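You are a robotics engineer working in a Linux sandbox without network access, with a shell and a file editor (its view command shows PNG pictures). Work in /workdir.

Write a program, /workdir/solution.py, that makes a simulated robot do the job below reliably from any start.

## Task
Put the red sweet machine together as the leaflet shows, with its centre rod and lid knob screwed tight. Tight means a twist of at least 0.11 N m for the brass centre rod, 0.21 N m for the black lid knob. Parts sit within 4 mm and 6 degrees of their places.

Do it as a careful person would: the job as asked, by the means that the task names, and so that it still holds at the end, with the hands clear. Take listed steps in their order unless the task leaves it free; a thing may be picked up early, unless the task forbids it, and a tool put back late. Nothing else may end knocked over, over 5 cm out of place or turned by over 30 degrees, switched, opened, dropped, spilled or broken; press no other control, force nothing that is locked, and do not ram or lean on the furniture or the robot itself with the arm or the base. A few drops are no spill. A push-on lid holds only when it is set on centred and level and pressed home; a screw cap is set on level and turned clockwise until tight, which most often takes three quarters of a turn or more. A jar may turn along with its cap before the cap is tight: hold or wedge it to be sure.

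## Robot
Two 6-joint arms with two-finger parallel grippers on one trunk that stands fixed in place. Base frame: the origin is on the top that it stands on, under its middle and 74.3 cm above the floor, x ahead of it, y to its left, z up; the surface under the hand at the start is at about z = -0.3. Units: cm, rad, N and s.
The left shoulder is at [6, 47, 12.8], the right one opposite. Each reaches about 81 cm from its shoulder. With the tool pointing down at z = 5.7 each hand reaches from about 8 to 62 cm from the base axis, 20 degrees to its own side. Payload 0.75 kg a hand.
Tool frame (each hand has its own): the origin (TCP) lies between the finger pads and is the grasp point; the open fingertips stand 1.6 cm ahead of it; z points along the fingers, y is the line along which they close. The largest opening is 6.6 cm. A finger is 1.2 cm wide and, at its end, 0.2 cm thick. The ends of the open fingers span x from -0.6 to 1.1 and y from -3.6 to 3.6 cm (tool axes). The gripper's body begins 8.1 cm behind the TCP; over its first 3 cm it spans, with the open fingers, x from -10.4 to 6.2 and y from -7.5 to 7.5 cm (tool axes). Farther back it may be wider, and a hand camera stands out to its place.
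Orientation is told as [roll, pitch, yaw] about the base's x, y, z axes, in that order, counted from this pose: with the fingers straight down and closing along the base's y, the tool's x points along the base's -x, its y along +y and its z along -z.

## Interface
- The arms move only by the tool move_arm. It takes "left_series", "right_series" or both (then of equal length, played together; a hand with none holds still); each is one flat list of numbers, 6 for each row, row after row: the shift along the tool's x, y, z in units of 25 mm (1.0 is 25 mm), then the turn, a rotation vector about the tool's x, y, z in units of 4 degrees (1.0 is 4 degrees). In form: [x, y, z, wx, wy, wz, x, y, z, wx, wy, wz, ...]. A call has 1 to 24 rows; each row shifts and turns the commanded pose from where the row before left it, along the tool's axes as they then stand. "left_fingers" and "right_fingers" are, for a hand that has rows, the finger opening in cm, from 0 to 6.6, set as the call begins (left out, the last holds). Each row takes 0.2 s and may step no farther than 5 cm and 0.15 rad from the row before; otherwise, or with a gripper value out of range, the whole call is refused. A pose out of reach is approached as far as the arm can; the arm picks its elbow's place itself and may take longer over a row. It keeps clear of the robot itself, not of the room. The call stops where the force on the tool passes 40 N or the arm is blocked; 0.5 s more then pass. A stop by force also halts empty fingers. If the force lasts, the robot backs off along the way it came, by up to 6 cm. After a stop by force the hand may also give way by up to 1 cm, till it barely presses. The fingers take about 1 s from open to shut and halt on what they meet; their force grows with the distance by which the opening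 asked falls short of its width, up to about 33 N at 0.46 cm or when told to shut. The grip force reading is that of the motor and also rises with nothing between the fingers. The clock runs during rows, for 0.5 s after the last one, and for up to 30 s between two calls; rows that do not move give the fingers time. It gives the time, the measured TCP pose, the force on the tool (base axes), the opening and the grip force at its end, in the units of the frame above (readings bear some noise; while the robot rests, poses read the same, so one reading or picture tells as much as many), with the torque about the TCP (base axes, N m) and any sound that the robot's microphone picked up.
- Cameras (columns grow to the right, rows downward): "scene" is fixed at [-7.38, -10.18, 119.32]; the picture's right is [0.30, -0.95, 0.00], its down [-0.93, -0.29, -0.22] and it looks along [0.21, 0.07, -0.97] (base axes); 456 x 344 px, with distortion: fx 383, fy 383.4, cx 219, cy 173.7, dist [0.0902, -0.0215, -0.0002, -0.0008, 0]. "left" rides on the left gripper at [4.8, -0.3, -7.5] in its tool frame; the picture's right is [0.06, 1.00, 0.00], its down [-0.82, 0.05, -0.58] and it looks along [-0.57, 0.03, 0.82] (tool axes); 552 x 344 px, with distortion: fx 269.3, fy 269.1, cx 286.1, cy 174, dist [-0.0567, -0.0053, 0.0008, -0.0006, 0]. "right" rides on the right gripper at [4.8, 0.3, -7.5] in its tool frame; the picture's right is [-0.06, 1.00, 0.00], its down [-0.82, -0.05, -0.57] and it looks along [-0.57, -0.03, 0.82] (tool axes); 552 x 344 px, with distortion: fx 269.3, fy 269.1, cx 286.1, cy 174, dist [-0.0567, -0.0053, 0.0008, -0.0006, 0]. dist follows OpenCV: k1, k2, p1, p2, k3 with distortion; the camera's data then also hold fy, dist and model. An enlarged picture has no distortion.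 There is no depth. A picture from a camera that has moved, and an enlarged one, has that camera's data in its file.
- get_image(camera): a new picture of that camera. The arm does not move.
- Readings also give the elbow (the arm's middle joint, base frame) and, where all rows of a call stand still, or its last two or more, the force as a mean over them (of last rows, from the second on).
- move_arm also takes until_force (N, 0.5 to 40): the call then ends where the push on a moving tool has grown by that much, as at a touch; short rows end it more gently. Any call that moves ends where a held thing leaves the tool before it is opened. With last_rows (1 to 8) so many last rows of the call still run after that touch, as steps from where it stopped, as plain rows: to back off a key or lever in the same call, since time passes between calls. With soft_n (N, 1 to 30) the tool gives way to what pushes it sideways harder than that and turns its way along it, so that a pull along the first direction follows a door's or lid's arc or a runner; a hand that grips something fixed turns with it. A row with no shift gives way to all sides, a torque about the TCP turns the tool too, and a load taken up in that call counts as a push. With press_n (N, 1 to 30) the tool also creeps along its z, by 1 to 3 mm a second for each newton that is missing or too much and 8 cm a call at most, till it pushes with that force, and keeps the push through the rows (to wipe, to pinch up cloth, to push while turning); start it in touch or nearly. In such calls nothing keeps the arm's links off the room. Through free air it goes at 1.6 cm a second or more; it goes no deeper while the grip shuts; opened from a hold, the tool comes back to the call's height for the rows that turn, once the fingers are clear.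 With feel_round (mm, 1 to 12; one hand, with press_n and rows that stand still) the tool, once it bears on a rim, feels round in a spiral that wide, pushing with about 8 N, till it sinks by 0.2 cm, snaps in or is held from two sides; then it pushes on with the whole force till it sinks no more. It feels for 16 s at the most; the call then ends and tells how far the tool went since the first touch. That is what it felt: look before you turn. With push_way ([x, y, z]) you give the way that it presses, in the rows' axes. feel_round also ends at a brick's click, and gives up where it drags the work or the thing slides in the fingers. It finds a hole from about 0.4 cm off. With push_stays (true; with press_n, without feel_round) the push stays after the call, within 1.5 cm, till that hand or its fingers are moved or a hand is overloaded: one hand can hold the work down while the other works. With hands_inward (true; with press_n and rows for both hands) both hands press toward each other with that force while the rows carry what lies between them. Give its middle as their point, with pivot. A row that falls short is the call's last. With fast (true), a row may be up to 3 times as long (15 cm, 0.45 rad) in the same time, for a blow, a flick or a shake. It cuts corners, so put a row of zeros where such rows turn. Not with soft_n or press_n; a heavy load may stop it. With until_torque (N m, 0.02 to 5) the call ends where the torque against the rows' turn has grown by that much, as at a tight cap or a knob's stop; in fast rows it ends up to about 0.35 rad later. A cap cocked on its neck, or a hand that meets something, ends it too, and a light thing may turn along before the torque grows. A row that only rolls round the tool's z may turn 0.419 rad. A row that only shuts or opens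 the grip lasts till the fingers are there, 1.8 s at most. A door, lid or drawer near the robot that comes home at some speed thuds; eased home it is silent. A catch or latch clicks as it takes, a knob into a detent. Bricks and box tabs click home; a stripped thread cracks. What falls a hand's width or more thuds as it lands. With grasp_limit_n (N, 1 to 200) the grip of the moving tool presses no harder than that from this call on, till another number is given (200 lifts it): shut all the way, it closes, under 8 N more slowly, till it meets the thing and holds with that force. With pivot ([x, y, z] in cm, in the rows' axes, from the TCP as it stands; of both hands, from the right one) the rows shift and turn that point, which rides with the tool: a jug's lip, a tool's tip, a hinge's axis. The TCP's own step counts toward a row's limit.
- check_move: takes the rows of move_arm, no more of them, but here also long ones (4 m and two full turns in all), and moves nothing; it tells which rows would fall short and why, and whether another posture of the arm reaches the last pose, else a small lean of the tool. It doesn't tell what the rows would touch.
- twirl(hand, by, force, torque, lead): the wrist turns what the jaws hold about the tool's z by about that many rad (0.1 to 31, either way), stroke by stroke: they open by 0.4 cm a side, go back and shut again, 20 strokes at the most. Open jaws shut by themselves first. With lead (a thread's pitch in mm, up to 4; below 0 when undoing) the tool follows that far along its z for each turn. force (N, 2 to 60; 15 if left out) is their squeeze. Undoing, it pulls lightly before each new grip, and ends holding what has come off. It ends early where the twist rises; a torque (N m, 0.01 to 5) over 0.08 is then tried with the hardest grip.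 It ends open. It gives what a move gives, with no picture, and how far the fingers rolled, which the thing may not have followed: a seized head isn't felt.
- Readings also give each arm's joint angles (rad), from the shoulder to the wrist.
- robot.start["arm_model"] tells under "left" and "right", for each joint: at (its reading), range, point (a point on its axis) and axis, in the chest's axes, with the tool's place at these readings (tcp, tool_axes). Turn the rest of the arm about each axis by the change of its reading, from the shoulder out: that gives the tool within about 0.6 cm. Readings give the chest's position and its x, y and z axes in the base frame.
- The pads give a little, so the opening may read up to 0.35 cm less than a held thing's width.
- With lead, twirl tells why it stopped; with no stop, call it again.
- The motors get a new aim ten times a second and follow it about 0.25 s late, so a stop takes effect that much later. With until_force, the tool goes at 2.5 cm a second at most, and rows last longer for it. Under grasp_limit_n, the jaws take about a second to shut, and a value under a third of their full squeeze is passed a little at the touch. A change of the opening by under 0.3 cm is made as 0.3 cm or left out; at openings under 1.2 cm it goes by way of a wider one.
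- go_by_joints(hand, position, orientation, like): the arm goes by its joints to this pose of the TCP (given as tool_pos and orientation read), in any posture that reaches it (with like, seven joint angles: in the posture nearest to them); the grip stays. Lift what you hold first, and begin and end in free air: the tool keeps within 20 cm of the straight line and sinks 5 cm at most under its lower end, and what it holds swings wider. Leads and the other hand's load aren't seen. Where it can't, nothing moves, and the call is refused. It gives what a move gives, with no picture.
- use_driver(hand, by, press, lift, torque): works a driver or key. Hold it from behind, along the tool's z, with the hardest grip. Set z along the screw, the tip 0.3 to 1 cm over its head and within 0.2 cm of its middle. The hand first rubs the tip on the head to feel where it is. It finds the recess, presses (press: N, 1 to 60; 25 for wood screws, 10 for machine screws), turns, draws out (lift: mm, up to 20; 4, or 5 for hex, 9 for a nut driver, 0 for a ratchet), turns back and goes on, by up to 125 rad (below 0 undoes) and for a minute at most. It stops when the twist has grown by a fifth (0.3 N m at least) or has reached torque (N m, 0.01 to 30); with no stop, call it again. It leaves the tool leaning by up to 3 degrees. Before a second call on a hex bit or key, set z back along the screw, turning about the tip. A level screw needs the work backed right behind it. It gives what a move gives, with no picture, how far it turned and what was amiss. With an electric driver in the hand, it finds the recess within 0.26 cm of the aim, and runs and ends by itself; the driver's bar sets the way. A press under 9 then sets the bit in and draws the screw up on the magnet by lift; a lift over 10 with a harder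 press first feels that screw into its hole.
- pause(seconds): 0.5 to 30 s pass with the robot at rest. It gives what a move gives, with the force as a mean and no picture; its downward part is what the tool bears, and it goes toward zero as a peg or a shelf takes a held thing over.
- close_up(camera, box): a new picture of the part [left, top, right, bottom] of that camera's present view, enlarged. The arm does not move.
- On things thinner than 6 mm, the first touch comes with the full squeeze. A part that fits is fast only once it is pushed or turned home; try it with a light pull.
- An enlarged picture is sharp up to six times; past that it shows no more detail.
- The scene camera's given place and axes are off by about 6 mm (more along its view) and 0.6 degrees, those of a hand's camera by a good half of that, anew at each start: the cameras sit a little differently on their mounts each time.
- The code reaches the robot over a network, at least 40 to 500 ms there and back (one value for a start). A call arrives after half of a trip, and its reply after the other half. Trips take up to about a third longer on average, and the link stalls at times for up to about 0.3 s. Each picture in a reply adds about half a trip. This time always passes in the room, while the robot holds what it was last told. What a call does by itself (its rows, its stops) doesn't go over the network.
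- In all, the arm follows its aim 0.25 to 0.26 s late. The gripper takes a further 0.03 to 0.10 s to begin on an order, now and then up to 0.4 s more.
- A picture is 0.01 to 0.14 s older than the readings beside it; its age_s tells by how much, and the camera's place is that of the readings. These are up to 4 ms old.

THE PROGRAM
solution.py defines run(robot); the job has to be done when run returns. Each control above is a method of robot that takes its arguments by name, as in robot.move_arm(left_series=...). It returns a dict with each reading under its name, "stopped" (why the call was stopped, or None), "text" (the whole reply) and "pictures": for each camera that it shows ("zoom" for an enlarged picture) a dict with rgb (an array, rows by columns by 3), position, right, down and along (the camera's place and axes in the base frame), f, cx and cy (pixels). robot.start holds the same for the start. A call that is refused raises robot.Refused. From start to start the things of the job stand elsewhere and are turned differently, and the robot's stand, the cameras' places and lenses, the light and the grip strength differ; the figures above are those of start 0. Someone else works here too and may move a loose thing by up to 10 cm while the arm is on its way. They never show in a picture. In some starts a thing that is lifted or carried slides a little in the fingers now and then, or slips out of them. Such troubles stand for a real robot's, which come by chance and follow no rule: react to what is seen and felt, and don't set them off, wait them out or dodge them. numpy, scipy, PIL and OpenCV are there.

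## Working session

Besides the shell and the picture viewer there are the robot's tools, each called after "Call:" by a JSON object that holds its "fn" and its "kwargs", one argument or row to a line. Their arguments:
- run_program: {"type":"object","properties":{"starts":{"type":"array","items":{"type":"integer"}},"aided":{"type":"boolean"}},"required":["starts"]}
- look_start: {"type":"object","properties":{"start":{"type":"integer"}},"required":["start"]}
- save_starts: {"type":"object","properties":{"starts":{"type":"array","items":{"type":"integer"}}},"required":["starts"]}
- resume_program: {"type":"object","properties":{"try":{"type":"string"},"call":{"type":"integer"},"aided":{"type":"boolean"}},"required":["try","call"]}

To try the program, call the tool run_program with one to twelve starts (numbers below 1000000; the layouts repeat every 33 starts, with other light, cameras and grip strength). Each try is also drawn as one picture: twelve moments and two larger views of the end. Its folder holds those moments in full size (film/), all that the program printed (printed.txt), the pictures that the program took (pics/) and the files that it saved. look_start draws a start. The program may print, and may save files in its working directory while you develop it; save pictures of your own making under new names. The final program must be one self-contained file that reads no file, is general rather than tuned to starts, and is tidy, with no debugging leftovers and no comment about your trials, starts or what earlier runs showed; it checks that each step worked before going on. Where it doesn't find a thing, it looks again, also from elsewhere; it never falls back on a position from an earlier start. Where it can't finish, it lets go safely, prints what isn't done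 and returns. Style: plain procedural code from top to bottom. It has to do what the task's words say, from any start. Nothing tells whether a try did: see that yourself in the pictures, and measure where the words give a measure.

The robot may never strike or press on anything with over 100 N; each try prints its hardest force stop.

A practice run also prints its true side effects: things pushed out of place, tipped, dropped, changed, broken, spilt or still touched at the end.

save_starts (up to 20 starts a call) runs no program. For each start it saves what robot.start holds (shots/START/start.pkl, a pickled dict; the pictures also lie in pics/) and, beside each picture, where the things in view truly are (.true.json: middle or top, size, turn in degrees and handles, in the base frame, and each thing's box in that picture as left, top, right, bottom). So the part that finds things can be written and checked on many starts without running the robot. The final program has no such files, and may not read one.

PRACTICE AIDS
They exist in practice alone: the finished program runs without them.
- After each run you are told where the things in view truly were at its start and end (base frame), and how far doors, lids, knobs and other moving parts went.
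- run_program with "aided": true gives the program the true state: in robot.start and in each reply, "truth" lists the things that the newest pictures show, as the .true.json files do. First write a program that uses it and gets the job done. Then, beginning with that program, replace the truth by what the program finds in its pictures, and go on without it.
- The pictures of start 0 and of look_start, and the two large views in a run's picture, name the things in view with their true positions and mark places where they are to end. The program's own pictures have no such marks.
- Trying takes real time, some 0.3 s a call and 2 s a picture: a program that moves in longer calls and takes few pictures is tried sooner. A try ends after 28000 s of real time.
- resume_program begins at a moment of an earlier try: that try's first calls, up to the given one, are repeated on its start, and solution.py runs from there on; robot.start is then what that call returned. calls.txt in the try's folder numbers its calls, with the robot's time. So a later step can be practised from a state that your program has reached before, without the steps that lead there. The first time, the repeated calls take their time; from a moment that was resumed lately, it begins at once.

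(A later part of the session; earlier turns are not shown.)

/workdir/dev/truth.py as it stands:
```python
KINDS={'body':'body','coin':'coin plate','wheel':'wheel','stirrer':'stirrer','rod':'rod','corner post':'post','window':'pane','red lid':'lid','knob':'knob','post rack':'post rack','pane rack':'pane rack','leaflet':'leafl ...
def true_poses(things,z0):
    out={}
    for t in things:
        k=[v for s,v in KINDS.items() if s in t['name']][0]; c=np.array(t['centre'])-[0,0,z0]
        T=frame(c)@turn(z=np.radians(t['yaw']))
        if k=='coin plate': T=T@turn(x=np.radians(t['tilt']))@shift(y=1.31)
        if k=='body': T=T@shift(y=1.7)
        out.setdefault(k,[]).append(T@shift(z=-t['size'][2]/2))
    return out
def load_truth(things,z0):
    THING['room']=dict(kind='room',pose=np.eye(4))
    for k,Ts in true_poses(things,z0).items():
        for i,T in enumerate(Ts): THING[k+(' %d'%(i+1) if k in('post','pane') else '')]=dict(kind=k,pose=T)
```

```bash
cd /workdir/dev; python3 build.py; wc -l ../solution.py; awk 'length>120' ../solution.py | wc -l; cat build.py
```

```text
2033 ../solution.py
0
"""build.py [test.py [state.pkl]] -> ../solution.py"""
import sys,base64,os,glob
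d=os.path.dirname(os.path.abspath(__file__))
src=''.join(open(f).read() for f in sorted(glob.glob(d+'/s[0-9]_*.py'))).rstrip()+'\n'
if len(sys.argv)>1:
    src+=open(d+'/truth.py').read()+open(d+'/dbg.py').read()
    src+='STATE=%r\n'%(base64.b64encode(open(sys.argv[2],'rb').read()) if len(sys.argv)>2 else None)+open(d+'/'+sys.argv[1]).read()
open(d+'/../solution.py','w').write(src); compile(src,'solution.py','exec')
```

```bash
cd /workdir; cp solution.py dev/clean_0130.py; sed -n 1,420p solution.py
```

```text
"""Assemble the sweet machine in the order of its leaflet.

Both arms and their cameras are first calibrated on the machine's body, and the parts are found by matching their
edges in pictures. Each part is then picked, measured in the fingers, lowered into its seat and inspected there.
The rod and the knob are turned till the wrist feels that they hold their twist.

Lengths are in cm and poses are 4 x 4 matrices. The world frame is the base frame with z = 0 on the table.
"""
from functools import cache

import cv2
import numpy as np
from scipy.optimize import least_squares
from scipy.spatial.transform import Rotation

HANDS = ("left", "right")
OTHER = {"left": "right", "right": "left"}
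ARM = {}  # per hand: joint readings, joint command, opening, calibration and what it holds
THING = {}  # per thing: its kind and its pose
SCENE = {}  # lens and pose of the fixed camera
DICE = np.random.default_rng(0)  # draws viewpoints and detours


# ---------------------------------------------------------------- poses

def rot(vector):
    return cv2.Rodrigues(np.asarray(vector, float))[0]


def rotvec(R):
    return Rotation.from_matrix(R[:3, :3]).as_rotvec()


def frame(p=(0, 0, 0), R=np.eye(3)):
    T = np.eye(4)
    T[:3, :3], T[:3, 3] = R, p
    return T


def shift(x=0.0, y=0.0, z=0.0):
    return frame((x, y, z))


def turn(x=0.0, y=0.0, z=0.0):
    return frame(R=rot((x, y, z)))


def twist(six):
    return frame(six[:3], rot(six[3:6]))


def inv(T):
    return frame(-T[:3, :3].T @ T[:3, 3], T[:3, :3].T)


def apply(T, points):
    return np.asarray(points, float) @ T[:3, :3].T + T[:3, 3]


def unit(v):
    return v / np.maximum(np.linalg.norm(v, axis=-1, keepdims=True), 1e-9)


def between(A, B, share):
    return frame(A[:3, 3] + share * (B[:3, 3] - A[:3, 3]), A[:3, :3] @ rot(share * rotvec(inv(A) @ B)))


def apart(A, B):
    """Distance and angle between two poses."""
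    return np.linalg.norm(A[:3, 3] - B[:3, 3]), np.linalg.norm(rotvec(inv(A) @ B))


def yaw_of(T):
    return np.arctan2(T[1, 0], T[0, 0])


def circle(count):
    return np.arange(count) * 2 * np.pi / count


def lattice(x, y, z, pitch):
    axes = [pitch * np.arange(-round(half / pitch), round(half / pitch) + 1) for half in (x, y, z)]
    return np.stack(np.meshgrid(*axes), -1).reshape(-1, 3)


# ---------------------------------------------------------------- arms

DOWN = frame(R=np.diag([-1.0, 1.0, -1.0]))
UPPER_ARM, FOREARM, WRIST, ELBOW_BEND = 30.585, 30.0, 19.97, 0.196
FINGERTIP, OPEN = 1.6, 6.6
SHOULDER = {"left": shift(6, 47, 12.8), "right": shift(6, -47, 12.8)}
MIRROR = {"left": np.array([-1, 1, 1, -1, 1, -1]), "right": np.ones(6)}
LOWEST = np.array([-2.2, -1.6, 0.44, -2.6, 0.12, -2.9])
HIGHEST = np.array([2.2, 1.10, 2.90, 2.6, 2.08, 2.9])


def chain(q):
    """Tool pose, joint points and joint axes, seen from the shoulder."""
    waist = rot((0, 0, q[0]))
    elbow = waist @ (np.sin(q[1] + ELBOW_BEND), 0, np.cos(q[1] + ELBOW_BEND)) * UPPER_ARM
    forearm = waist @ rot((0, q[1] + q[2], 0))
    wrist = elbow + forearm[:, 2] * FOREARM
    rolled = forearm @ rot((0, 0, q[3]))
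    R = rolled @ rot((0, q[4], 0)) @ rot((0, 0, q[5]))
    points = np.array([(0, 0, 0), (0, 0, 0), elbow, wrist, wrist, wrist])
    axes = np.array([(0, 0, 1), waist[:, 1], waist[:, 1], forearm[:, 2], rolled[:, 1], R[:, 2]])
    return frame(wrist + R[:, 2] * WRIST, R), points, axes


def jacobian(q):
    T, points, axes = chain(q)
    return np.vstack([np.cross(axes, T[:3, 3] - points).T, axes.T])


def set_calibration(hand, values):
    """values: six joint offsets, the error of the camera's mount and the error of the shoulder's place."""
    arm = ARM[hand]
    arm.update(calibration=values, offset=values[:6], eye=arm["mount"] @ twist(values[6:12]),
               base=SHOULDER[hand] @ twist(values[12:]))


def tool(hand, q=None):
    """Where the tool truly is at these joint readings."""
    arm = ARM[hand]
    return arm["base"] @ chain((arm["q"] if q is None else q) + arm["offset"])[0]


def joints(hand, T):
    """The joint readings that put the tool at T, or None if it is out of reach."""
    T = inv(ARM[hand]["base"]) @ T
    wrist = T[:3, 3] - T[:3, 2] * WRIST
    cosine = (wrist @ wrist - UPPER_ARM ** 2 - FOREARM ** 2) / (2 * UPPER_ARM * FOREARM)
    if abs(cosine) >= 1:
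        return None
    bend = np.arccos(cosine)
    lean = np.arctan2(np.hypot(*wrist[:2]), wrist[2]) - np.arctan2(FOREARM * np.sin(bend), UPPER_ARM + FOREARM * cosine)
    waist = np.arctan2(wrist[1], wrist[0])
    M = (rot((0, 0, waist)) @ rot((0, lean + bend, 0))).T @ T[:3, :3]
    q = [waist, lean - ELBOW_BEND, bend + ELBOW_BEND, np.arctan2(M[1, 2], M[0, 2]),
         np.arccos(np.clip(M[2, 2], -1, 1)), np.arctan2(M[2, 1], -M[2, 0])]
    return q - ARM[hand]["offset"]


def free_hand(point):
    """The empty hand that is nearer to the point."""
    return min(HANDS, key=lambda hand: (bool(ARM[hand]["held"]), np.linalg.norm(SHOULDER[hand][:3, 3] - point)))


def wrist_radius(q):
    """How far the wrist is from the first joint's axis, near which the tool's pose doesn't settle the posture."""
    return UPPER_ARM * np.sin(q[1] + ELBOW_BEND) + FOREARM * np.sin(q[1] + q[2])


def reach(hand, T, spare=0.0):
    """Like joints, but only for sound postures within the joints' ranges."""
    q = joints(hand, T)
    sound = q is not None and (q > LOWEST + spare).all() and (q < HIGHEST - spare).all() and wrist_radius(q) > 8
    return q if sound else None


# ---------------------------------------------------------------- shapes

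def box(half_x, half_y, bottom, top, x=0.0, y=0.0):
    return (x, y, (bottom + top) / 2, half_x, half_y, (top - bottom) / 2, 0)


def cylinder(radius, bottom, top, x=0.0, y=0.0):
    return (x, y, (bottom + top) / 2, radius, radius, (top - bottom) / 2, 1)


# Each shape stands on its origin. The body's origin is under its spindle, and its front faces -y.
DECK, WELL, SPINDLE_TOP, SOCKET = 10.5, 8.7, 13.7, 5.2
POST_LENGTH, PANE_HEIGHT = 12.8, 10.9
CORNERS = [(1, 1), (-1, 1), (-1, -1), (1, -1)]
SHAPE = {
    "body": [box(7.8, 9.5, 0, 1.2, y=-1.7), box(6.7, 6.7, 1.2, WELL), cylinder(0.36, WELL, SPINDLE_TOP),
             box(6.7, 1.4, WELL, DECK, y=5.3), box(6.7, 1.4, WELL, DECK, y=-5.3),
             box(1.4, 6.7, WELL, DECK, x=5.3), box(1.4, 6.7, WELL, DECK, x=-5.3),
             box(0.28, 0.6, 4.7, 9.45, 3.33, -7.3), box(0.28, 0.6, 4.7, 9.45, -3.33, -7.3),
             box(3.0, 2.0, 1.2, 3.0, y=-8.8)],
    "coin plate": [box(2.95, 0.29, 0, 5.5), box(1.1, 0.9, 1.65, 3.85, y=-1.2), box(2, 0.4, 2.25, 3.25, y=-2.5)],
    "wheel": [cylinder(3.75, 0, 1), cylinder(1.19, 1, 2.4)],
    "stirrer": [cylinder(1.19, 0, 1.4), box(3.4, 0.17, 0.08, 0.42), box(0.17, 3.4, 0.08, 0.42)],
    "rod": [cylinder(1.08, 0, 1.5), cylinder(0.68, 1.5, 5.5), cylinder(0.98, 5.5, 8.3), cylinder(0.36, 8.3, 12)],
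    "post": [box(0.8, 0.8, 0, POST_LENGTH)],
    "pane": [box(4.75, 0.15, 0, PANE_HEIGHT)],
    "lid": [box(6.6, 6.6, 0, 1.2), cylinder(1.8, 1.2, 2.8)],
    "knob": [cylinder(1.56, 0, 1.8)],
    "post rack": [box(6, 10, 0, 2)],
    "pane rack": [box(6.2, 10, 0, 2.6)],
    "leaflet": [box(21, 0.6, 0, 0.3 + 1.99 * i, y=1.15 * i - 9.1) for i in range(14)],
    "clutter": [box(36, 70, 0, 14, 30)],  # stands for all that has not been found yet
    "room": [cylinder(6.4, 0, 8, -2.6), cylinder(3.5, 0, 90, -3), box(5, 100, 0, 100, 80), box(100, 5, 0, 100, y=70.5)]
            + [cylinder(8, 0, 12, 6, y) for y in (-47, 47)] + [box(17, 11, 0, 1.5, 0, y) for y in (-47, 47)],
}
SHAPE = {kind: np.array(solids, float) for kind, solids in (SHAPE | {"front": SHAPE["body"]}).items()}


def kind_of(name):
    return THING[name]["kind"]


def holder(name):
    return next((hand for hand in HANDS if ARM[hand]["held"] == name), None)


def pose_of(name):
    hand = holder(name)
    return tool(hand) @ ARM[hand]["grip"] if hand else THING[name]["pose"]


def set_pose(name, T):
    hand = holder(name)
    THING[name]["pose"] = T
    if hand:
        ARM[hand]["grip"] = inv(tool(hand)) @ T


def bounding_ball(solids):
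    low, high = (solids[:, :3] - solids[:, 3:6]).min(0), (solids[:, :3] + solids[:, 3:6]).max(0)
    return (low + high) / 2, np.linalg.norm(high - low) / 2


BOUNDS = {kind: bounding_ball(solids) for kind, solids in SHAPE.items()}


def middle_of(kind):
    return BOUNDS[kind][0]


def distance_to(kind, T, points):
    """Signed distance from each point to a shape at pose T."""
    solids = SHAPE[kind]
    local = apply(inv(T), points)[:, None] - solids[:, :3]
    out = np.abs(local) - solids[:, 3:6]
    is_round = solids[:, 6] > 0
    out[:, is_round, 0] = np.hypot(local[:, is_round, 0], local[:, is_round, 1]) - solids[is_round, 3]
    out[:, is_round, 1] = -99
    return (np.linalg.norm(np.maximum(out, 0), axis=2) + np.minimum(out.max(2), 0)).min(1)


def skin_of(kind, pitch):
    """Points spread over the surface of a shape."""
    points = []
    for solid in SHAPE[kind]:
        axes = [np.linspace(-1, 1, int(2 * half / pitch) + 2) for half in solid[3:6]]
        grid = np.stack(np.meshgrid(*axes), -1).reshape(-1, 3)
        grid = grid[np.abs(grid).max(1) == 1]
        if solid[6]:
            grid[:, :2] = unit(grid[:, :2]) * np.abs(grid[:, :2]).max(1, keepdims=True)
        points.append(solid[:3] + grid * solid[3:6])
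    return np.vstack(points)


SKIN = {kind: skin_of(kind, 7 if kind == "leaflet" else 1.3) for kind in SHAPE if kind not in ("room", "clutter")}


def radius_of(kind, T):
    """How far a shape at pose T reaches out sideways from its middle."""
    return np.linalg.norm((apply(T, SKIN[kind]) - apply(T, middle_of(kind)))[:, :2], axis=1).max()


def points_of(name):
    return apply(pose_of(name), SKIN[kind_of(name)])


def finger_section(depth):
    """Half width, inner face and outer face of a shut finger, that far behind its tip."""
    return 0.6 + 2.1 * min(depth / 6.6, 1), 0.08 * depth, 0.2 + 2.45 * min(depth / 5.6, 1)


def gripper_balls():
    """Balls that fill the shut gripper: x, y, z, radius, and the side to which each moves on opening."""
    balls = [(4.8, 0, -7.7, 1.4, 0), (3, 0, -8.4, 0.9, 0), (-9.5, 0, -11.6, 2.9, 0), (-6, 0, -12.6, 2.3, 0),
             (-1, 0, -12.5, 3.8, 0), (-0.5, 0, -16.5, 4.2, 0), (0, 0, -20, 4.2, 0)]
    balls += [(x, y, -8.6, 1.8, 0) for x in (-1.3, 1.0) for y in np.linspace(-6.4, 6.4, 8)]
    for depth in (0.12, 0.6, 1.2, 1.9, 2.7, 3.6, 4.6, 5.8, 7.2):
        half, inner, outer = finger_section(depth)
        radius = (outer - inner) / 2
        balls += [(x * (half - 0.8 * radius), side * (inner + radius), FINGERTIP - depth, radius, side)
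                  for x in (-1, -0.33, 0.33, 1) for side in (-1, 1)]
    return np.array(balls)


GRIPPER = gripper_balls()


def hand_balls(T, width):
    centres = GRIPPER[:, :3] + np.outer(GRIPPER[:, 4], (0, width / 2, 0))
    return apply(T, centres), GRIPPER[:, 3]


def arm_balls(hand, q=None, width=None):
    arm = ARM[hand]
    T, points, _ = chain((arm["q"] if q is None else q) + arm["offset"])
    centres, radii = hand_balls(arm["base"] @ T, arm["width"] if width is None else width)
    shares = np.linspace(0, 1, 8)[:, None]
    links = np.vstack([points[2] * shares[4:], points[2] + (points[3] - points[2]) * shares[1:7]])
    return np.vstack([centres, apply(arm["base"], links)]), np.r_[radii, 4.5, 5, 5.5, 5.5, 5, 4, 3.5, 3.5, 3.5, 3.5]


def free_space(points, ignore=()):
    """Distance from each point to the table and to what stands on it."""
    held = [arm["held"] for arm in ARM.values()]
    nearest = points[:, 2]
    for name, thing in THING.items():
        if thing["pose"] is not None and name not in ignore and name not in held:
            nearest = np.minimum(nearest, distance_to(thing["kind"], thing["pose"], points))
    return nearest


def load_points(hand, q=None):
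    arm = ARM[hand]
    return apply(tool(hand, q) @ arm["grip"], SKIN[THING[arm["held"]]["kind"]]) if arm["held"] else np.zeros((0, 3))


def with_load(hand, q=None, width=None):
    centres, radii = arm_balls(hand, q, width)
    load = load_points(hand, q)
    return np.vstack([centres, load]), np.r_[radii, np.full(len(load), 0.3)]


def gap_between(first, second):
    squares = (first[0] ** 2).sum(1)[:, None] + (second[0] ** 2).sum(1) - 2 * first[0] @ second[0].T
    return (np.sqrt(np.maximum(squares, 0)) - first[1][:, None] - second[1]).min()


def clearance(hand, q, width=None):
    """Smallest gap between the arm with its load and everything else."""
    centres, radii = with_load(hand, q, width)
    return min((free_space(centres) - radii).min(), gap_between((centres, radii), with_load(OTHER[hand])) - 1)


# ---------------------------------------------------------------- where the parts go, and how they are held

POST_TOP = WELL + POST_LENGTH
THREAD = 0.5  # how far the rod and the knob sink as they are screwed on
ROD_TOP, LID_FOOT = 24.6, 20.7

# Per kind, in the leaflet's order: the height of its foot when set in place, how far above that it first meets
# its seat, the number of turns at which it looks alike, and how far above its place the fingers let it go.
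SEAT = {
    "coin plate": (5.0, 4.4, 1, 1.8),
    "wheel": (WELL, SPINDLE_TOP - WELL, 3, 0),
    "stirrer": (WELL + 2.4, SPINDLE_TOP - WELL - 2.4, 4, 0),
    "rod": (SPINDLE_TOP - 0.6, 0.6, 24, 0),
    "post": (WELL, DECK - WELL, 4, 0),
    "pane": (DECK, POST_TOP - DECK, 2, 0),
    "lid": (LID_FOOT, ROD_TOP - LID_FOOT, 4, 0),
    "knob": (ROD_TOP - 0.6, 0.6, 24, 0),
}
# How each part may rest on the table. The coin plate leans on its handle, lies on its back or stands on its handle.
RESTING = {kind: [np.eye(4)] for kind in SHAPE} | {
    "coin plate": [shift(z=z) @ turn(x=lean) for z, lean in ((0.19, 0.7), (0.29, -np.pi / 2), (2.9, np.pi / 2))],
    "rod": [np.eye(4), shift(z=1.08) @ turn(x=np.pi / 2 + 0.015)],
    "post": [shift(z=0.8) @ turn(x=np.pi / 2)],
    "pane": [shift(z=0.15) @ turn(x=np.pi / 2)],
}
UPSIDE_DOWN = shift(z=5.5) @ turn(y=np.pi)  # the coin plate has the same outline this way up
TALL = ("rod", "post", "pane")  # apt to topple, so they change hands in the air
HUBBED = ("wheel", "stirrer", "lid")  # held by a hub with 16 flats, which rolls till two of them lie on the pads
HOVER = 1.4


def places(kind):
    """The poses, in the body's frame, that parts of this kind have in the finished machine."""
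    height = SEAT[kind][0]
    if kind == "post":
        return [shift(x * SOCKET, y * SOCKET, height) for x, y in CORNERS]
    if kind == "pane":
        return [turn(z=angle) @ shift(0, SOCKET, height) for angle in circle(4)]
    return [shift(0, -7.08 if kind == "coin plate" else 0, height)]


def nearest_goal(kind, place, T):
    """Of the alike turns in which a part fills its place, the one nearest to the pose T."""
    goals = [place @ turn(z=angle) for angle in circle(SEAT[kind][2])]
    return min(goals, key=lambda goal: apart(pose_of("body") @ goal, T)[1])


def misfit(kind, A, B):
    """How far any point of a part moves between two poses."""
    return np.linalg.norm(apply(A, SKIN[kind]) - apply(B, SKIN[kind]), axis=1).max()


def pinch(point, yaw, tilt, width, cost):
    """A grasp whose pads bear on the point, just behind the fingertips. Its pose is the tool's, seen from the part."""
    pose = frame(point) @ turn(z=yaw) @ turn(y=-np.radians(tilt)) @ DOWN @ shift(z=0.6 - FINGERTIP)
    return dict(pose=pose, width=width, opening=min(width + 1.8, OPEN), tilt=tilt, cost=cost + (tilt / 40) ** 2)


def pinches(kind):
    tilts = (0, 8, -8, 16, -16, 25, -25, 35, -35, 45, -45, 55)
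    steep = tilts + (-55, 65, -65, 78, -78, 90, -90)
    if kind == "coin plate":
        by_sides = [pinch((0, 0, 4.7), yaw + np.pi / 2, tilt, 5.9, 0) for yaw in circle(2) for tilt in tilts]
        from_behind = [pinch((0, 0, 2.75), np.pi / 2, -83, 5.9, 0), pinch((0, 0, 2.75), -np.pi / 2, 97, 5.9, 0)]
        by_faces = [pinch((0, 0, 4.8), yaw, tilt, 0.58, 4) for yaw in circle(2) for tilt in tilts]
        by_handle = [pinch((0, 0, height), yaw, tilt, width, 4)
                     for yaw, (height, width) in zip(circle(4), [(1.5, 2.2), (2.5, 4)] * 2) for tilt in tilts[:7]]
        by_handle = [dict(grasp, pose=shift(z=2.75) @ turn(x=np.pi / 2) @ grasp["pose"]) for grasp in by_handle]
        return by_sides + from_behind + by_faces + by_handle
    if kind == "post":
        return [pinch((0, 0, z), yaw, tilt, 1.6, abs(z - 9.5) / 5 + 2 * (z < 5))
                for z in (3, 8, 9.5, 11.3) for yaw in circle(4) for tilt in steep]
    if kind == "pane":
        return [pinch((x, 0, z), yaw, tilt, 0.3, abs(z - 8.6) / 5 + abs(x) / 5 + (abs(x) > 3))
                for x in (0, -2, 2, -3.5, 3.5) for z in (7, 8.6, 9.8) for yaw in circle(2) for tilt in steep]
    if kind == "rod":
        return [pinch((0, 0, z), yaw, tilt, width, cost)
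                for z, width, cost, count in ((6.5, 1.96, 0, 24), (0.8, 2.16, 3, 12))
                for yaw in circle(count) for tilt in steep]
    holds = {"wheel": [(1.75, 2.36, 0)], "stirrer": [(0.85, 2.36, 0), (1.25, 2.36, 1)],
             "lid": [(2.05, 3.5, 0)], "knob": [(0.9, 3.1, 0)]}
    return [pinch((0, 0, height + min(abs(tilt), 35) / 150), yaw, tilt, width, cost)
            for height, width, cost in holds[kind] for yaw in circle(16 if kind in HUBBED else 24) for tilt in tilts]


def fits_hand(kind, grasp):
    """Whether nothing but the pads touches the part."""
```

```bash
cd /workdir; sed -n 421,860p solution.py
```

```text
    centres, radii = hand_balls(grasp["pose"], grasp["width"] + 0.3)
    gaps = distance_to(kind, np.eye(4), centres) - radii
    return gaps.min() > 0.08 and gaps[GRIPPER[:, 4] == 0].min() > 0.5


def back_off(kind, pose):
    """How far the tool draws back along its axis till the fingertips are well clear of the part."""
    points = apply(inv(pose), SKIN[kind])
    return FINGERTIP + 2.0 - points[np.abs(points[:, 0]) < 2.2, 2].min(initial=FINGERTIP)


GRASPS = {kind: [dict(grasp, away=back_off(kind, grasp["pose"])) for grasp in pinches(kind) if fits_hand(kind, grasp)]
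          for kind in SEAT}


# ---------------------------------------------------------------- choosing hands and grasps

def cheapest(options, extra_cost, leeway=0.15):
    """Within leeway, the option with the least sum of its first item and a slow, non-negative extra cost."""
    best, least = None, np.inf
    for option in sorted(options, key=lambda option: option[0]):
        if option[0] >= least - leeway:
            break
        cost = option[0] + extra_cost(*option[1:])
        if cost < least:
            best, least = (cost,) + tuple(option[1:]), cost
    return best


def cost_of(option):
    return option[0] if option else np.inf


def strain(hand, poses):
    """A cost for running through these tool poses in one posture: infinite if the arm can't."""
    cost, before = 0, None
    for T in poses:
        q = reach(hand, T, 0.02)
        if q is None or (before is not None and np.abs(q - before).max() > 1.2):
            return np.inf
        cost = max(cost, 4 * max(0, 0.7 - q[2], 2 * (q[2] - 2.65)) + 4 * max(0, 0.5 - q[4]) + 3 * max(0, q[4] - 1.95))
        before = q
    return cost


def squeeze(hand, poses, width, name, least=0.25):
    """A cost for the lack of room around the hand at these tool poses: infinite if it would touch."""
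    gap = np.inf
    for T in poses:
        centres, radii = arm_balls(hand, joints(hand, T), width)
        gaps = free_space(centres, (name,)) - radii
        gaps += np.where(radii < 0.3, 0.6 * (gaps >= centres[:, 2] - radii), -0.3 * (radii > 1.3))
        if gaps.min() < least or (centres[:, 2] - radii).min() < 0.1:
            return np.inf
        gap = min(gap, gaps.min())
    return 2 * max(0, 0.8 - gap)


def pick_poses(kind, T, grasp):
    """The tool at the part, half way and all the way back from it, and with the part lifted."""
    at = T @ grasp["pose"]
    lift = {"pane": 4.0, "post": 3.5}.get(kind, 3.0)
    if np.hypot(*(T - THING["body"]["pose"])[:2, 3]) < 8.5:
        lift = max(lift, SEAT[kind][0] + hover_height(kind) - T[2, 3])
    return [at, at @ shift(z=-grasp["away"] / 2), at @ shift(z=-grasp["away"]), shift(z=lift) @ at]


def hover_height(kind):
    foot, entry, _, _ = SEAT[kind]
    return max(entry, DECK - foot) + HOVER


def place_poses(kind, goal, grasp):
    """The tool over the seat, half way down, right down, where it lets go, and drawn back."""
    at = THING["body"]["pose"] @ goal @ grasp["pose"]
    top, short = hover_height(kind), SEAT[kind][3]
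    low = shift(z=short) @ at
    return [shift(z=top) @ at, shift(z=(top + short) / 2) @ at, at, low, low @ shift(z=1.2 - grasp["away"])]


def pick_room(name, T, hand, grasp, least=0.25):
    sunk = min(apply(T, SKIN[kind_of(name)])[:, 2].min(), 0)  # a part may be seen a little below the table
    return squeeze(hand, pick_poses(kind_of(name), shift(z=-sunk) @ T, grasp), grasp["opening"], name, least)


def ways_to_hold(name):
    """(cost, hand, grasp) for the hold that a hand has on the part, or else for each grasp that is within reach."""
    hand, kind = holder(name), kind_of(name)
    if hand:
        return [(0, hand, ARM[hand]["grasp"])]
    ways = []
    for grasp in GRASPS[kind]:
        if kind in TALL and pose_of(name)[2, 2] < 0.9:  # a toppled part often lies close to something
            grasp = dict(grasp, opening=grasp["width"] + 1)
        repetition = sum(max(0, 0.7 - apart(grasp["pose"], tried)[1]) for tried in THING[name]["tried"])
        poses = pick_poses(kind, pose_of(name), grasp)
        ways += [(strain(hand, poses) + grasp["cost"] + repetition, hand, grasp) for hand in HANDS]
    return [way for way in ways if way[0] < np.inf]


def room_to_hold(name, hand, grasp):
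    """A cost for the lack of room to take the part. After each setback the fingers may pass a little closer."""
    margin = max(0.25 - 0.08 * THING[name]["setbacks"], 0)
    return 0 if holder(name) else pick_room(name, pose_of(name), hand, grasp, margin)


def goals_in_reach(kind, place, hand, grasp):
    """(cost, goal) for each of the alike turns in which this hold can bring the part to its place."""
    goals = [place @ turn(z=angle) for angle in circle(SEAT[kind][2])]
    ways = [(strain(hand, place_poses(kind, goal, grasp)), goal) for goal in goals]
    return [way for way in ways if way[0] < np.inf]


def best_goal(name, place, hand, grasp):
    def room(goal):
        poses = place_poses(kind_of(name), goal, grasp)
        return max(squeeze(hand, poses[3:], min(grasp["width"] + 0.8, OPEN), name, 0.1),
                   squeeze(hand, [poses[i] for i in (3, 1, 0)], grasp["width"] - 0.1, name, 0.15))

    return cheapest(goals_in_reach(kind_of(name), place, hand, grasp), room)


def ways_to_place(kind, place):
    """(cost, hand, grasp) for each hold with which the place is within reach."""
    ways = [(min(map(cost_of, goals_in_reach(kind, place, hand, grasp)), default=np.inf) + grasp["cost"], hand, grasp)
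            for hand in HANDS for grasp in GRASPS[kind]]
    return [way for way in ways if way[0] < np.inf]


def hardest_first(kind):
    return sorted(places(kind), key=lambda place: -min(map(cost_of, ways_to_place(kind, place)), default=0))


def plan_direct(name, place):
    """The best (cost, hand, grasp) that takes the part to its place in one grasp, or None."""
    def extra_cost(hand, grasp):
        cost = cost_of(best_goal(name, place, hand, grasp))
        return cost + room_to_hold(name, hand, grasp) if cost < np.inf else cost

    return cheapest(ways_to_hold(name), extra_cost)


def free_spots(name):
    """Resting poses on clear parts of the table."""
    kind, spots = kind_of(name), lattice(20, 36, 0, 4) + (26, 0, 0)
    room = np.min([distance_to(thing["kind"], thing["pose"], spots + (0, 0, 1)) for other, thing in THING.items()
                   if other != name and thing["pose"] is not None], axis=0)
    rest = frame(apply(RESTING[kind][0], middle_of(kind)) * (-1, -1, 0)) @ RESTING[kind][0]
    rests = [rest, rest @ UPSIDE_DOWN] if kind == "coin plate" else [rest]
    clear = spots[np.argsort(-room)][:(room > radius_of(kind, rest) + 2).sum()]
    return [frame(spot) @ turn(z=yaw) @ rest for spot in clear for yaw in circle(8) for rest in rests]


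def meeting_poses():
    """Poses in the air, beside the machine, at which a part may change hands."""
    body = THING["body"]["pose"][:3, 3]
    return [frame(spot) @ turn(z=yaw) @ turn(y=lean) @ shift(z=-8) for lean in (0, -0.6, 0.6)
            for spot in lattice(8, 20, 0, 8) + (27, 0, 27) if np.hypot(*(spot - body)[:2]) > 14 for yaw in circle(12)]


def hands_agree(giving, taking):
    """Whether two hands can hold a part by these grasps, and come and go, without meeting."""
    return all(gap_between(hand_balls(giving["pose"] @ shift(z=-first), giving["opening"]),
                           hand_balls(taking["pose"] @ shift(z=-second), taking["opening"])) > 0.8
               for first, second in ((0, 0), (3, 0), (0, 3)))


def plan_two_grasps(name, place, in_air):
    """The best (hand, grasp, pose between, second hand, second grasp) by way of the table or the other hand, or None.

    Without a place, any second grasp will do, but one from the side leaves the most room for a third.
    """
    kind = kind_of(name)
    stops = meeting_poses() if in_air else free_spots(name)
    firsts = ways_to_hold(name)
    if place is None:
        seconds = [(DICE.uniform(0, 1) + 4 - abs(g["tilt"]) / 25, hand, g) for hand in HANDS for g in GRASPS[kind]]
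    else:
        seconds = ways_to_place(kind, place)
    ways = firsts + seconds

    @cache
    def room_at_end(i):
        if i < len(firsts):
            return room_to_hold(name, *ways[i][1:])
        return 0 if place is None else cost_of(best_goal(name, place, *ways[i][1:]))

    @cache
    def strains(i):
        return np.array([strain(ways[i][1], pick_poses(kind, stop, ways[i][2])) for stop in stops])

    def room_between(stop, holds):
        cost = sum(pick_room(name, stop, hand, grasp, 2.5 if in_air else 0.6) for _, hand, grasp in holds)
        if in_air and cost < np.inf:
            arms = [arm_balls(hand, joints(hand, stop @ grasp["pose"]), grasp["opening"]) for _, hand, grasp in holds]
            if gap_between(*arms) < 0.7 or free_space(apply(stop, SKIN[kind]), (name,)).min() < 3:
                return np.inf
        return cost

    @cache
    def best_stop(i, j):
        options = [(cost, stop, (ways[i], ways[j])) for cost, stop in zip(strains(i) + strains(j), stops)]
        return cheapest(options, room_between, 0.5)

    def extra_cost(i, j):
        if room_at_end(i) == np.inf or room_at_end(j) == np.inf or (in_air and not hands_agree(ways[i][2], ways[j][2])):
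            return np.inf
        return room_at_end(i) + room_at_end(j) + cost_of(best_stop(i, j))

    best = cheapest([(ways[i][0] + ways[j][0], i, j) for i in range(len(firsts)) for j in range(len(firsts), len(ways))
                     if ways[i][1] != ways[j][1] or not in_air], extra_cost, 0.8)
    return best and ways[best[1]][1:] + (best_stop(*best[1:])[1],) + ways[best[2]][1:]


# ---------------------------------------------------------------- moving

class Trouble(Exception):
    """A step did not work out."""


PARKED = np.array([0, -0.55, 1.55, 0, 1.95, 0])
STIFFNESS = np.array([4300, 26500, 22700, 7800, 3700, 1000])  # N cm per rad


def take_readings(reply):
    """Joint readings are coarse; the finer reading of the TCP sharpens them."""
    for hand, arm in ARM.items():
        if hand + "_tool_pos" in reply:
            q = np.delete(reply[hand + "_joint angles"], 2) * MIRROR[hand]
            J = jacobian(q)[:3]
            miss = reply[hand + "_tool_pos"] - (SHOULDER[hand] @ chain(q)[0])[:3, 3]
            arm["q"] = q + J.T @ np.linalg.solve(J @ J.T + 150 * np.eye(3), miss)
            arm["width"] = reply[hand + "_grip_width"]
    return reply


def give(q):
    """How far each joint sags under the arm's weight, and how far it trails its command while it moves."""
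    T, points, axes = chain(q)
    spans = T[:3, 3] + points[3] - 2 * points
    spans[1] += points[2]
    levers = -np.cross(axes, spans)[:, 2] / 100
    return (levers * (0, 0.0165, 0.015, 0.055, 0.025, 0),
            np.abs(levers) * (0, 0.0117, 0.0115, 0, 0, 0) + (0.0018, 0.0001, 0.0001, 0.0015, 0.0023, 0.003))


def anchor(robot, hand):
    """Make the commanded pose known, by sending the arm to where it stands. Relative steps add up small errors."""
    arm = ARM[hand]
    command = arm["q"] - give(arm["q"])[0]
    T = SHOULDER[hand] @ chain(command)[0]
    try:
        take_readings(robot.go_by_joints(hand=hand, position=T[:3, 3].tolist(),
                                         orientation=Rotation.from_matrix((T @ DOWN)[:3, :3]).as_euler("xyz").tolist(),
                                         like=np.insert(command * MIRROR[hand], 2, 0).tolist()))
        arm.update(command=command, calls=0)
    except robot.Refused as refusal:
        print(f"The {hand} arm goes on by relative steps:", refusal)


def play(robot, hand, commands, **options):
    """Send joint commands as rows of tool steps, and check that the arm follows and keeps its load."""
    arm = ARM[hand]
    for first in range(0, len(commands), 24):
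        rows = []
        for command in commands[first:first + 24]:
            step = inv(chain(arm["command"])[0]) @ chain(command)[0]
            rows += (step[:3, 3] / 2.5).tolist() + (np.degrees(rotvec(step)) / 4).tolist()
            arm["command"] = command
        try:
            reply = take_readings(robot.move_arm(**{hand + "_series": rows}, **options))
        except robot.Refused as refusal:
            reply = {"stopped": refusal}
        lag = apart(tool(hand), tool(hand, arm["command"] + give(arm["q"])[0]))[0]
        stopped = reply["stopped"] or (lag > 3.5 and "it fell short of its aim")
        arm["calls"] += 1
        if stopped:
            arm.update(command=arm["q"], calls=np.inf)
        if arm["held"] and ("left the tool" in str(stopped) or arm["width"] < 0.06):
            name = arm["held"]
            THING[name].update(pose=pose_of(name), lost=True)
            arm["held"] = None
            raise Trouble(f"the {name} has slipped out of the fingers")
        if stopped:
            THING["body"]["lost"] = True
            raise Trouble(f"the {hand} arm stopped: {stopped}")
    return reply


def follow(robot, hand, path, press=0.0, **options):
    """Run through joint readings, leading each joint by what it loses to weight and friction. Push down by press N."""
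    arm = ARM[hand]
    if arm["calls"] > 15 and not press:
        anchor(robot, hand)
    start = turning_point = arm["q"]
    commands = []
    for q in path:
        sag, friction = give(q)
        push = -press * jacobian(q)[2] / STIFFNESS
        moved = np.abs(q - turning_point) > 0.0008
        arm["way"] = np.select([moved, np.abs(push) > 0.001], [np.sign(q - turning_point), np.sign(push)], arm["way"])
        turning_point = np.where(moved, q, turning_point)
        commands.append(q - sag + arm["way"] * friction * arm["drag"] + arm["trim"] + push)
    reply = play(robot, hand, commands, **options)
    if not press:
        lag = 0.15 * (np.abs(path[-1] - start) > 0.02) * np.clip(path[-1] - arm["q"], -0.006, 0.006)
        arm["trim"] = np.clip(arm["trim"] + lag, -0.008, 0.008)
        arm["drag"] = np.clip(arm["drag"] + lag * arm["way"] / friction, 0.7, 1.3)
    return reply


def line(hand, A, B, pace):
    distance, angle = apart(A, B)
    count = int(max(distance / pace, angle / min(0.12, 0.1 * pace))) + 1
    path = [joints(hand, between(A, B, (i + 1) / count)) for i in range(count)]
    if any(q is None for q in path) or np.abs(np.diff([joints(hand, A)] + path, axis=0)).max() > 1:
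        raise Trouble(f"a straight move of the {hand} hand is out of reach")
    return path


def glide(robot, hand, *poses, pace=1.0, **options):
    """Move the tool along straight lines, by at most pace per row."""
    stops = (tool(hand),) + poses
    return follow(robot, hand, [q for A, B in zip(stops, poses) for q in line(hand, A, B, pace)], **options)


def nudge(robot, hand, step):
    """Shift the command without turning it. A tiny roll to and fro makes the arm take up even the smallest step."""
    now = tool(hand, ARM[hand]["command"])
    commands = line(hand, now, frame(step) @ now, 0.3)
    return play(robot, hand, commands + [commands[-1] + (0, 0, 0, 0, 0, 0.0014), commands[-1]])


def settle(robot, hand, T, within=0.1):
    """Bring the fingertips closely to their place, without forcing them there."""
    for limit in (1.3, 1.1, 0.9, 0.9, 0.9):
        miss = apply(T, (0, 0, 1)) - apply(tool(hand), (0, 0, 1))
        if np.abs(miss).max() < within:
            return
        if np.abs(miss).max() > limit:
            raise Trouble(f"something is in the way of the {hand} hand")
        nudge(robot, hand, miss * (0.6, 0.6, 0.9))


def set_fingers(robot, hand, width, rows=3, **options):
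    return play(robot, hand, [ARM[hand]["command"]] * rows, **{hand + "_fingers": float(min(width, OPEN))}, **options)


def joint_steps(a, b, pace):
    """Postures on the straight way from a to b, such that nothing moves much farther than pace between them."""
    probes = [chain(a + (b - a) * share)[0] for share in np.linspace(0, 1, 5)]
    length = 4 * max(max(distance, 28 * angle) for distance, angle in map(apart, probes, probes[1:]))
    count = int(max(length, 15 * np.abs(b - a).max()) / pace) + 1
    return [a + (b - a) * (i + 1) / count for i in range(count)]


def route(hand, goal, margins=(2.5, 1.5)):
    """Postures that lead to the goal clear of everything, by the widest of these margins that can be kept. Or None."""
    start = ARM[hand]["q"]
    ends = [(tool(hand, q), clearance(hand, q) - 0.15) for q in (start, goal)]
    checked = {}

    def is_free(q):
        T = tool(hand, q)
        needed = min(margins[0], *(gap + 0.2 * max(0, apart(T, end)[0] - 3) for end, gap in ends))
        return wrist_radius(q) > 5 and clearance(hand, q) >= needed

    def is_open(a, b):
        key = a.tobytes() + b.tobytes()
        if key not in checked:
            steps = joint_steps(a, b, 2.0)
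            checked[key] = all(map(is_free, steps[::-4] + steps))
        return checked[key]

    def exits(q):
        T = tool(hand, q)
        lifts = [shift(z=z) for z in (3, 7, 14)] + [shift(*DICE.uniform(-z, z, 2), z) for z in (5, 10)]
        moved = [joints(hand, pose) for pose in [lift @ T for lift in lifts] + [T @ shift(z=-6)]]
        raised = [q - (0, angle, 0, 0, -angle, 0) for angle in (0.15, 0.35)]
        inside = [np.clip(p, LOWEST, HIGHEST) for p in moved + raised if p is not None]
        return [p for p in inside if np.abs(p - q).max() < 1 and is_open(q, p)]

    if is_open(start, goal):
        return [goal]
    outs, ins = [[]] + [[q] for q in exits(start)], [[]] + [[q] for q in exits(goal)]
    middles = [[], [PARKED], ARM[hand]["trail"]]
    for _ in range(30):
        q = start + (goal - start) * DICE.uniform(0, 1, 6)
        q[:3] += DICE.uniform((-0.4, -0.8, -0.5), (0.4, 0, 0.5))
        middles.append([np.clip(q, LOWEST, HIGHEST)])
    paths = [[start] + out + middle + back + [goal] for out in outs for middle in middles for back in ins]
    for path in sorted(paths, key=lambda p: np.linalg.norm(np.diff(p, axis=0) * (3, 3, 2, 1, 1, 1), axis=1).sum()):
        if all(map(is_open, path, path[1:])):
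            return path[1:]
    return route(hand, goal, margins[1:]) if margins[1:] else None


def travel(robot, hand, goal, stops=None):
    """Go to a posture through free air, by these stops if its route is known."""
    arm = ARM[hand]
    if goal is None:
        raise Trouble(f"a pose is out of the {hand} arm's reach")
    if np.abs(goal - arm["q"]).max() < 0.02:
        return
    stops = stops or route(hand, goal)
    if not stops:
        raise Trouble(f"no clear way for the {hand} arm")
    starts, path = [arm["q"]] + stops[:-1], []
    arm["trail"] = [] if goal is PARKED else starts[::-1] + arm["trail"][:8]
    for a, b in zip(starts, stops):
        steps = joint_steps(a, b, 3.0 if arm["held"] else 3.4)
        path += [(2 * a + steps[0]) / 3] + steps[:-1] + [(2 * b + ([a] + steps)[-2]) / 3, b]
    follow(robot, hand, path)


def park(robot, hand):
    travel(robot, hand, PARKED)
    if not ARM[hand]["held"] and ARM[hand]["width"] < OPEN - 0.4:
        set_fingers(robot, hand, OPEN, 1)


# ---------------------------------------------------------------- pictures, and fitting shapes to their edges

def camera_pose(picture):
    axes = np.array([picture["right"], picture["down"], picture["along"]]).T
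    return frame(picture["position"], Rotation.from_matrix(axes).as_matrix())


def lens_of(picture):
    return dict(focal=np.array([picture["f"], picture.get("fy", picture["f"])]),
                centre=np.array([picture["cx"], picture["cy"]]),
                dist=np.array(picture.get("dist", np.zeros(5)), float), size=np.array(picture["rgb"].shape[1::-1]))


def sight(camera, q=None):
    """A camera's lens, its pose and the arms that may block it, now or with its arm in posture q."""
    balls = [arm_balls(hand, q, OPEN) if hand == camera and q is not None else arm_balls(hand) for hand in HANDS]
    centres, radii = np.vstack([b[0] for b in balls]), np.concatenate([b[1] for b in balls])
    pose = SCENE["pose"] if camera == "scene" else tool(camera, q) @ ARM[camera]["eye"]
    beyond = np.linalg.norm(centres - pose[:3, 3], axis=1) > radii + 1.5
```

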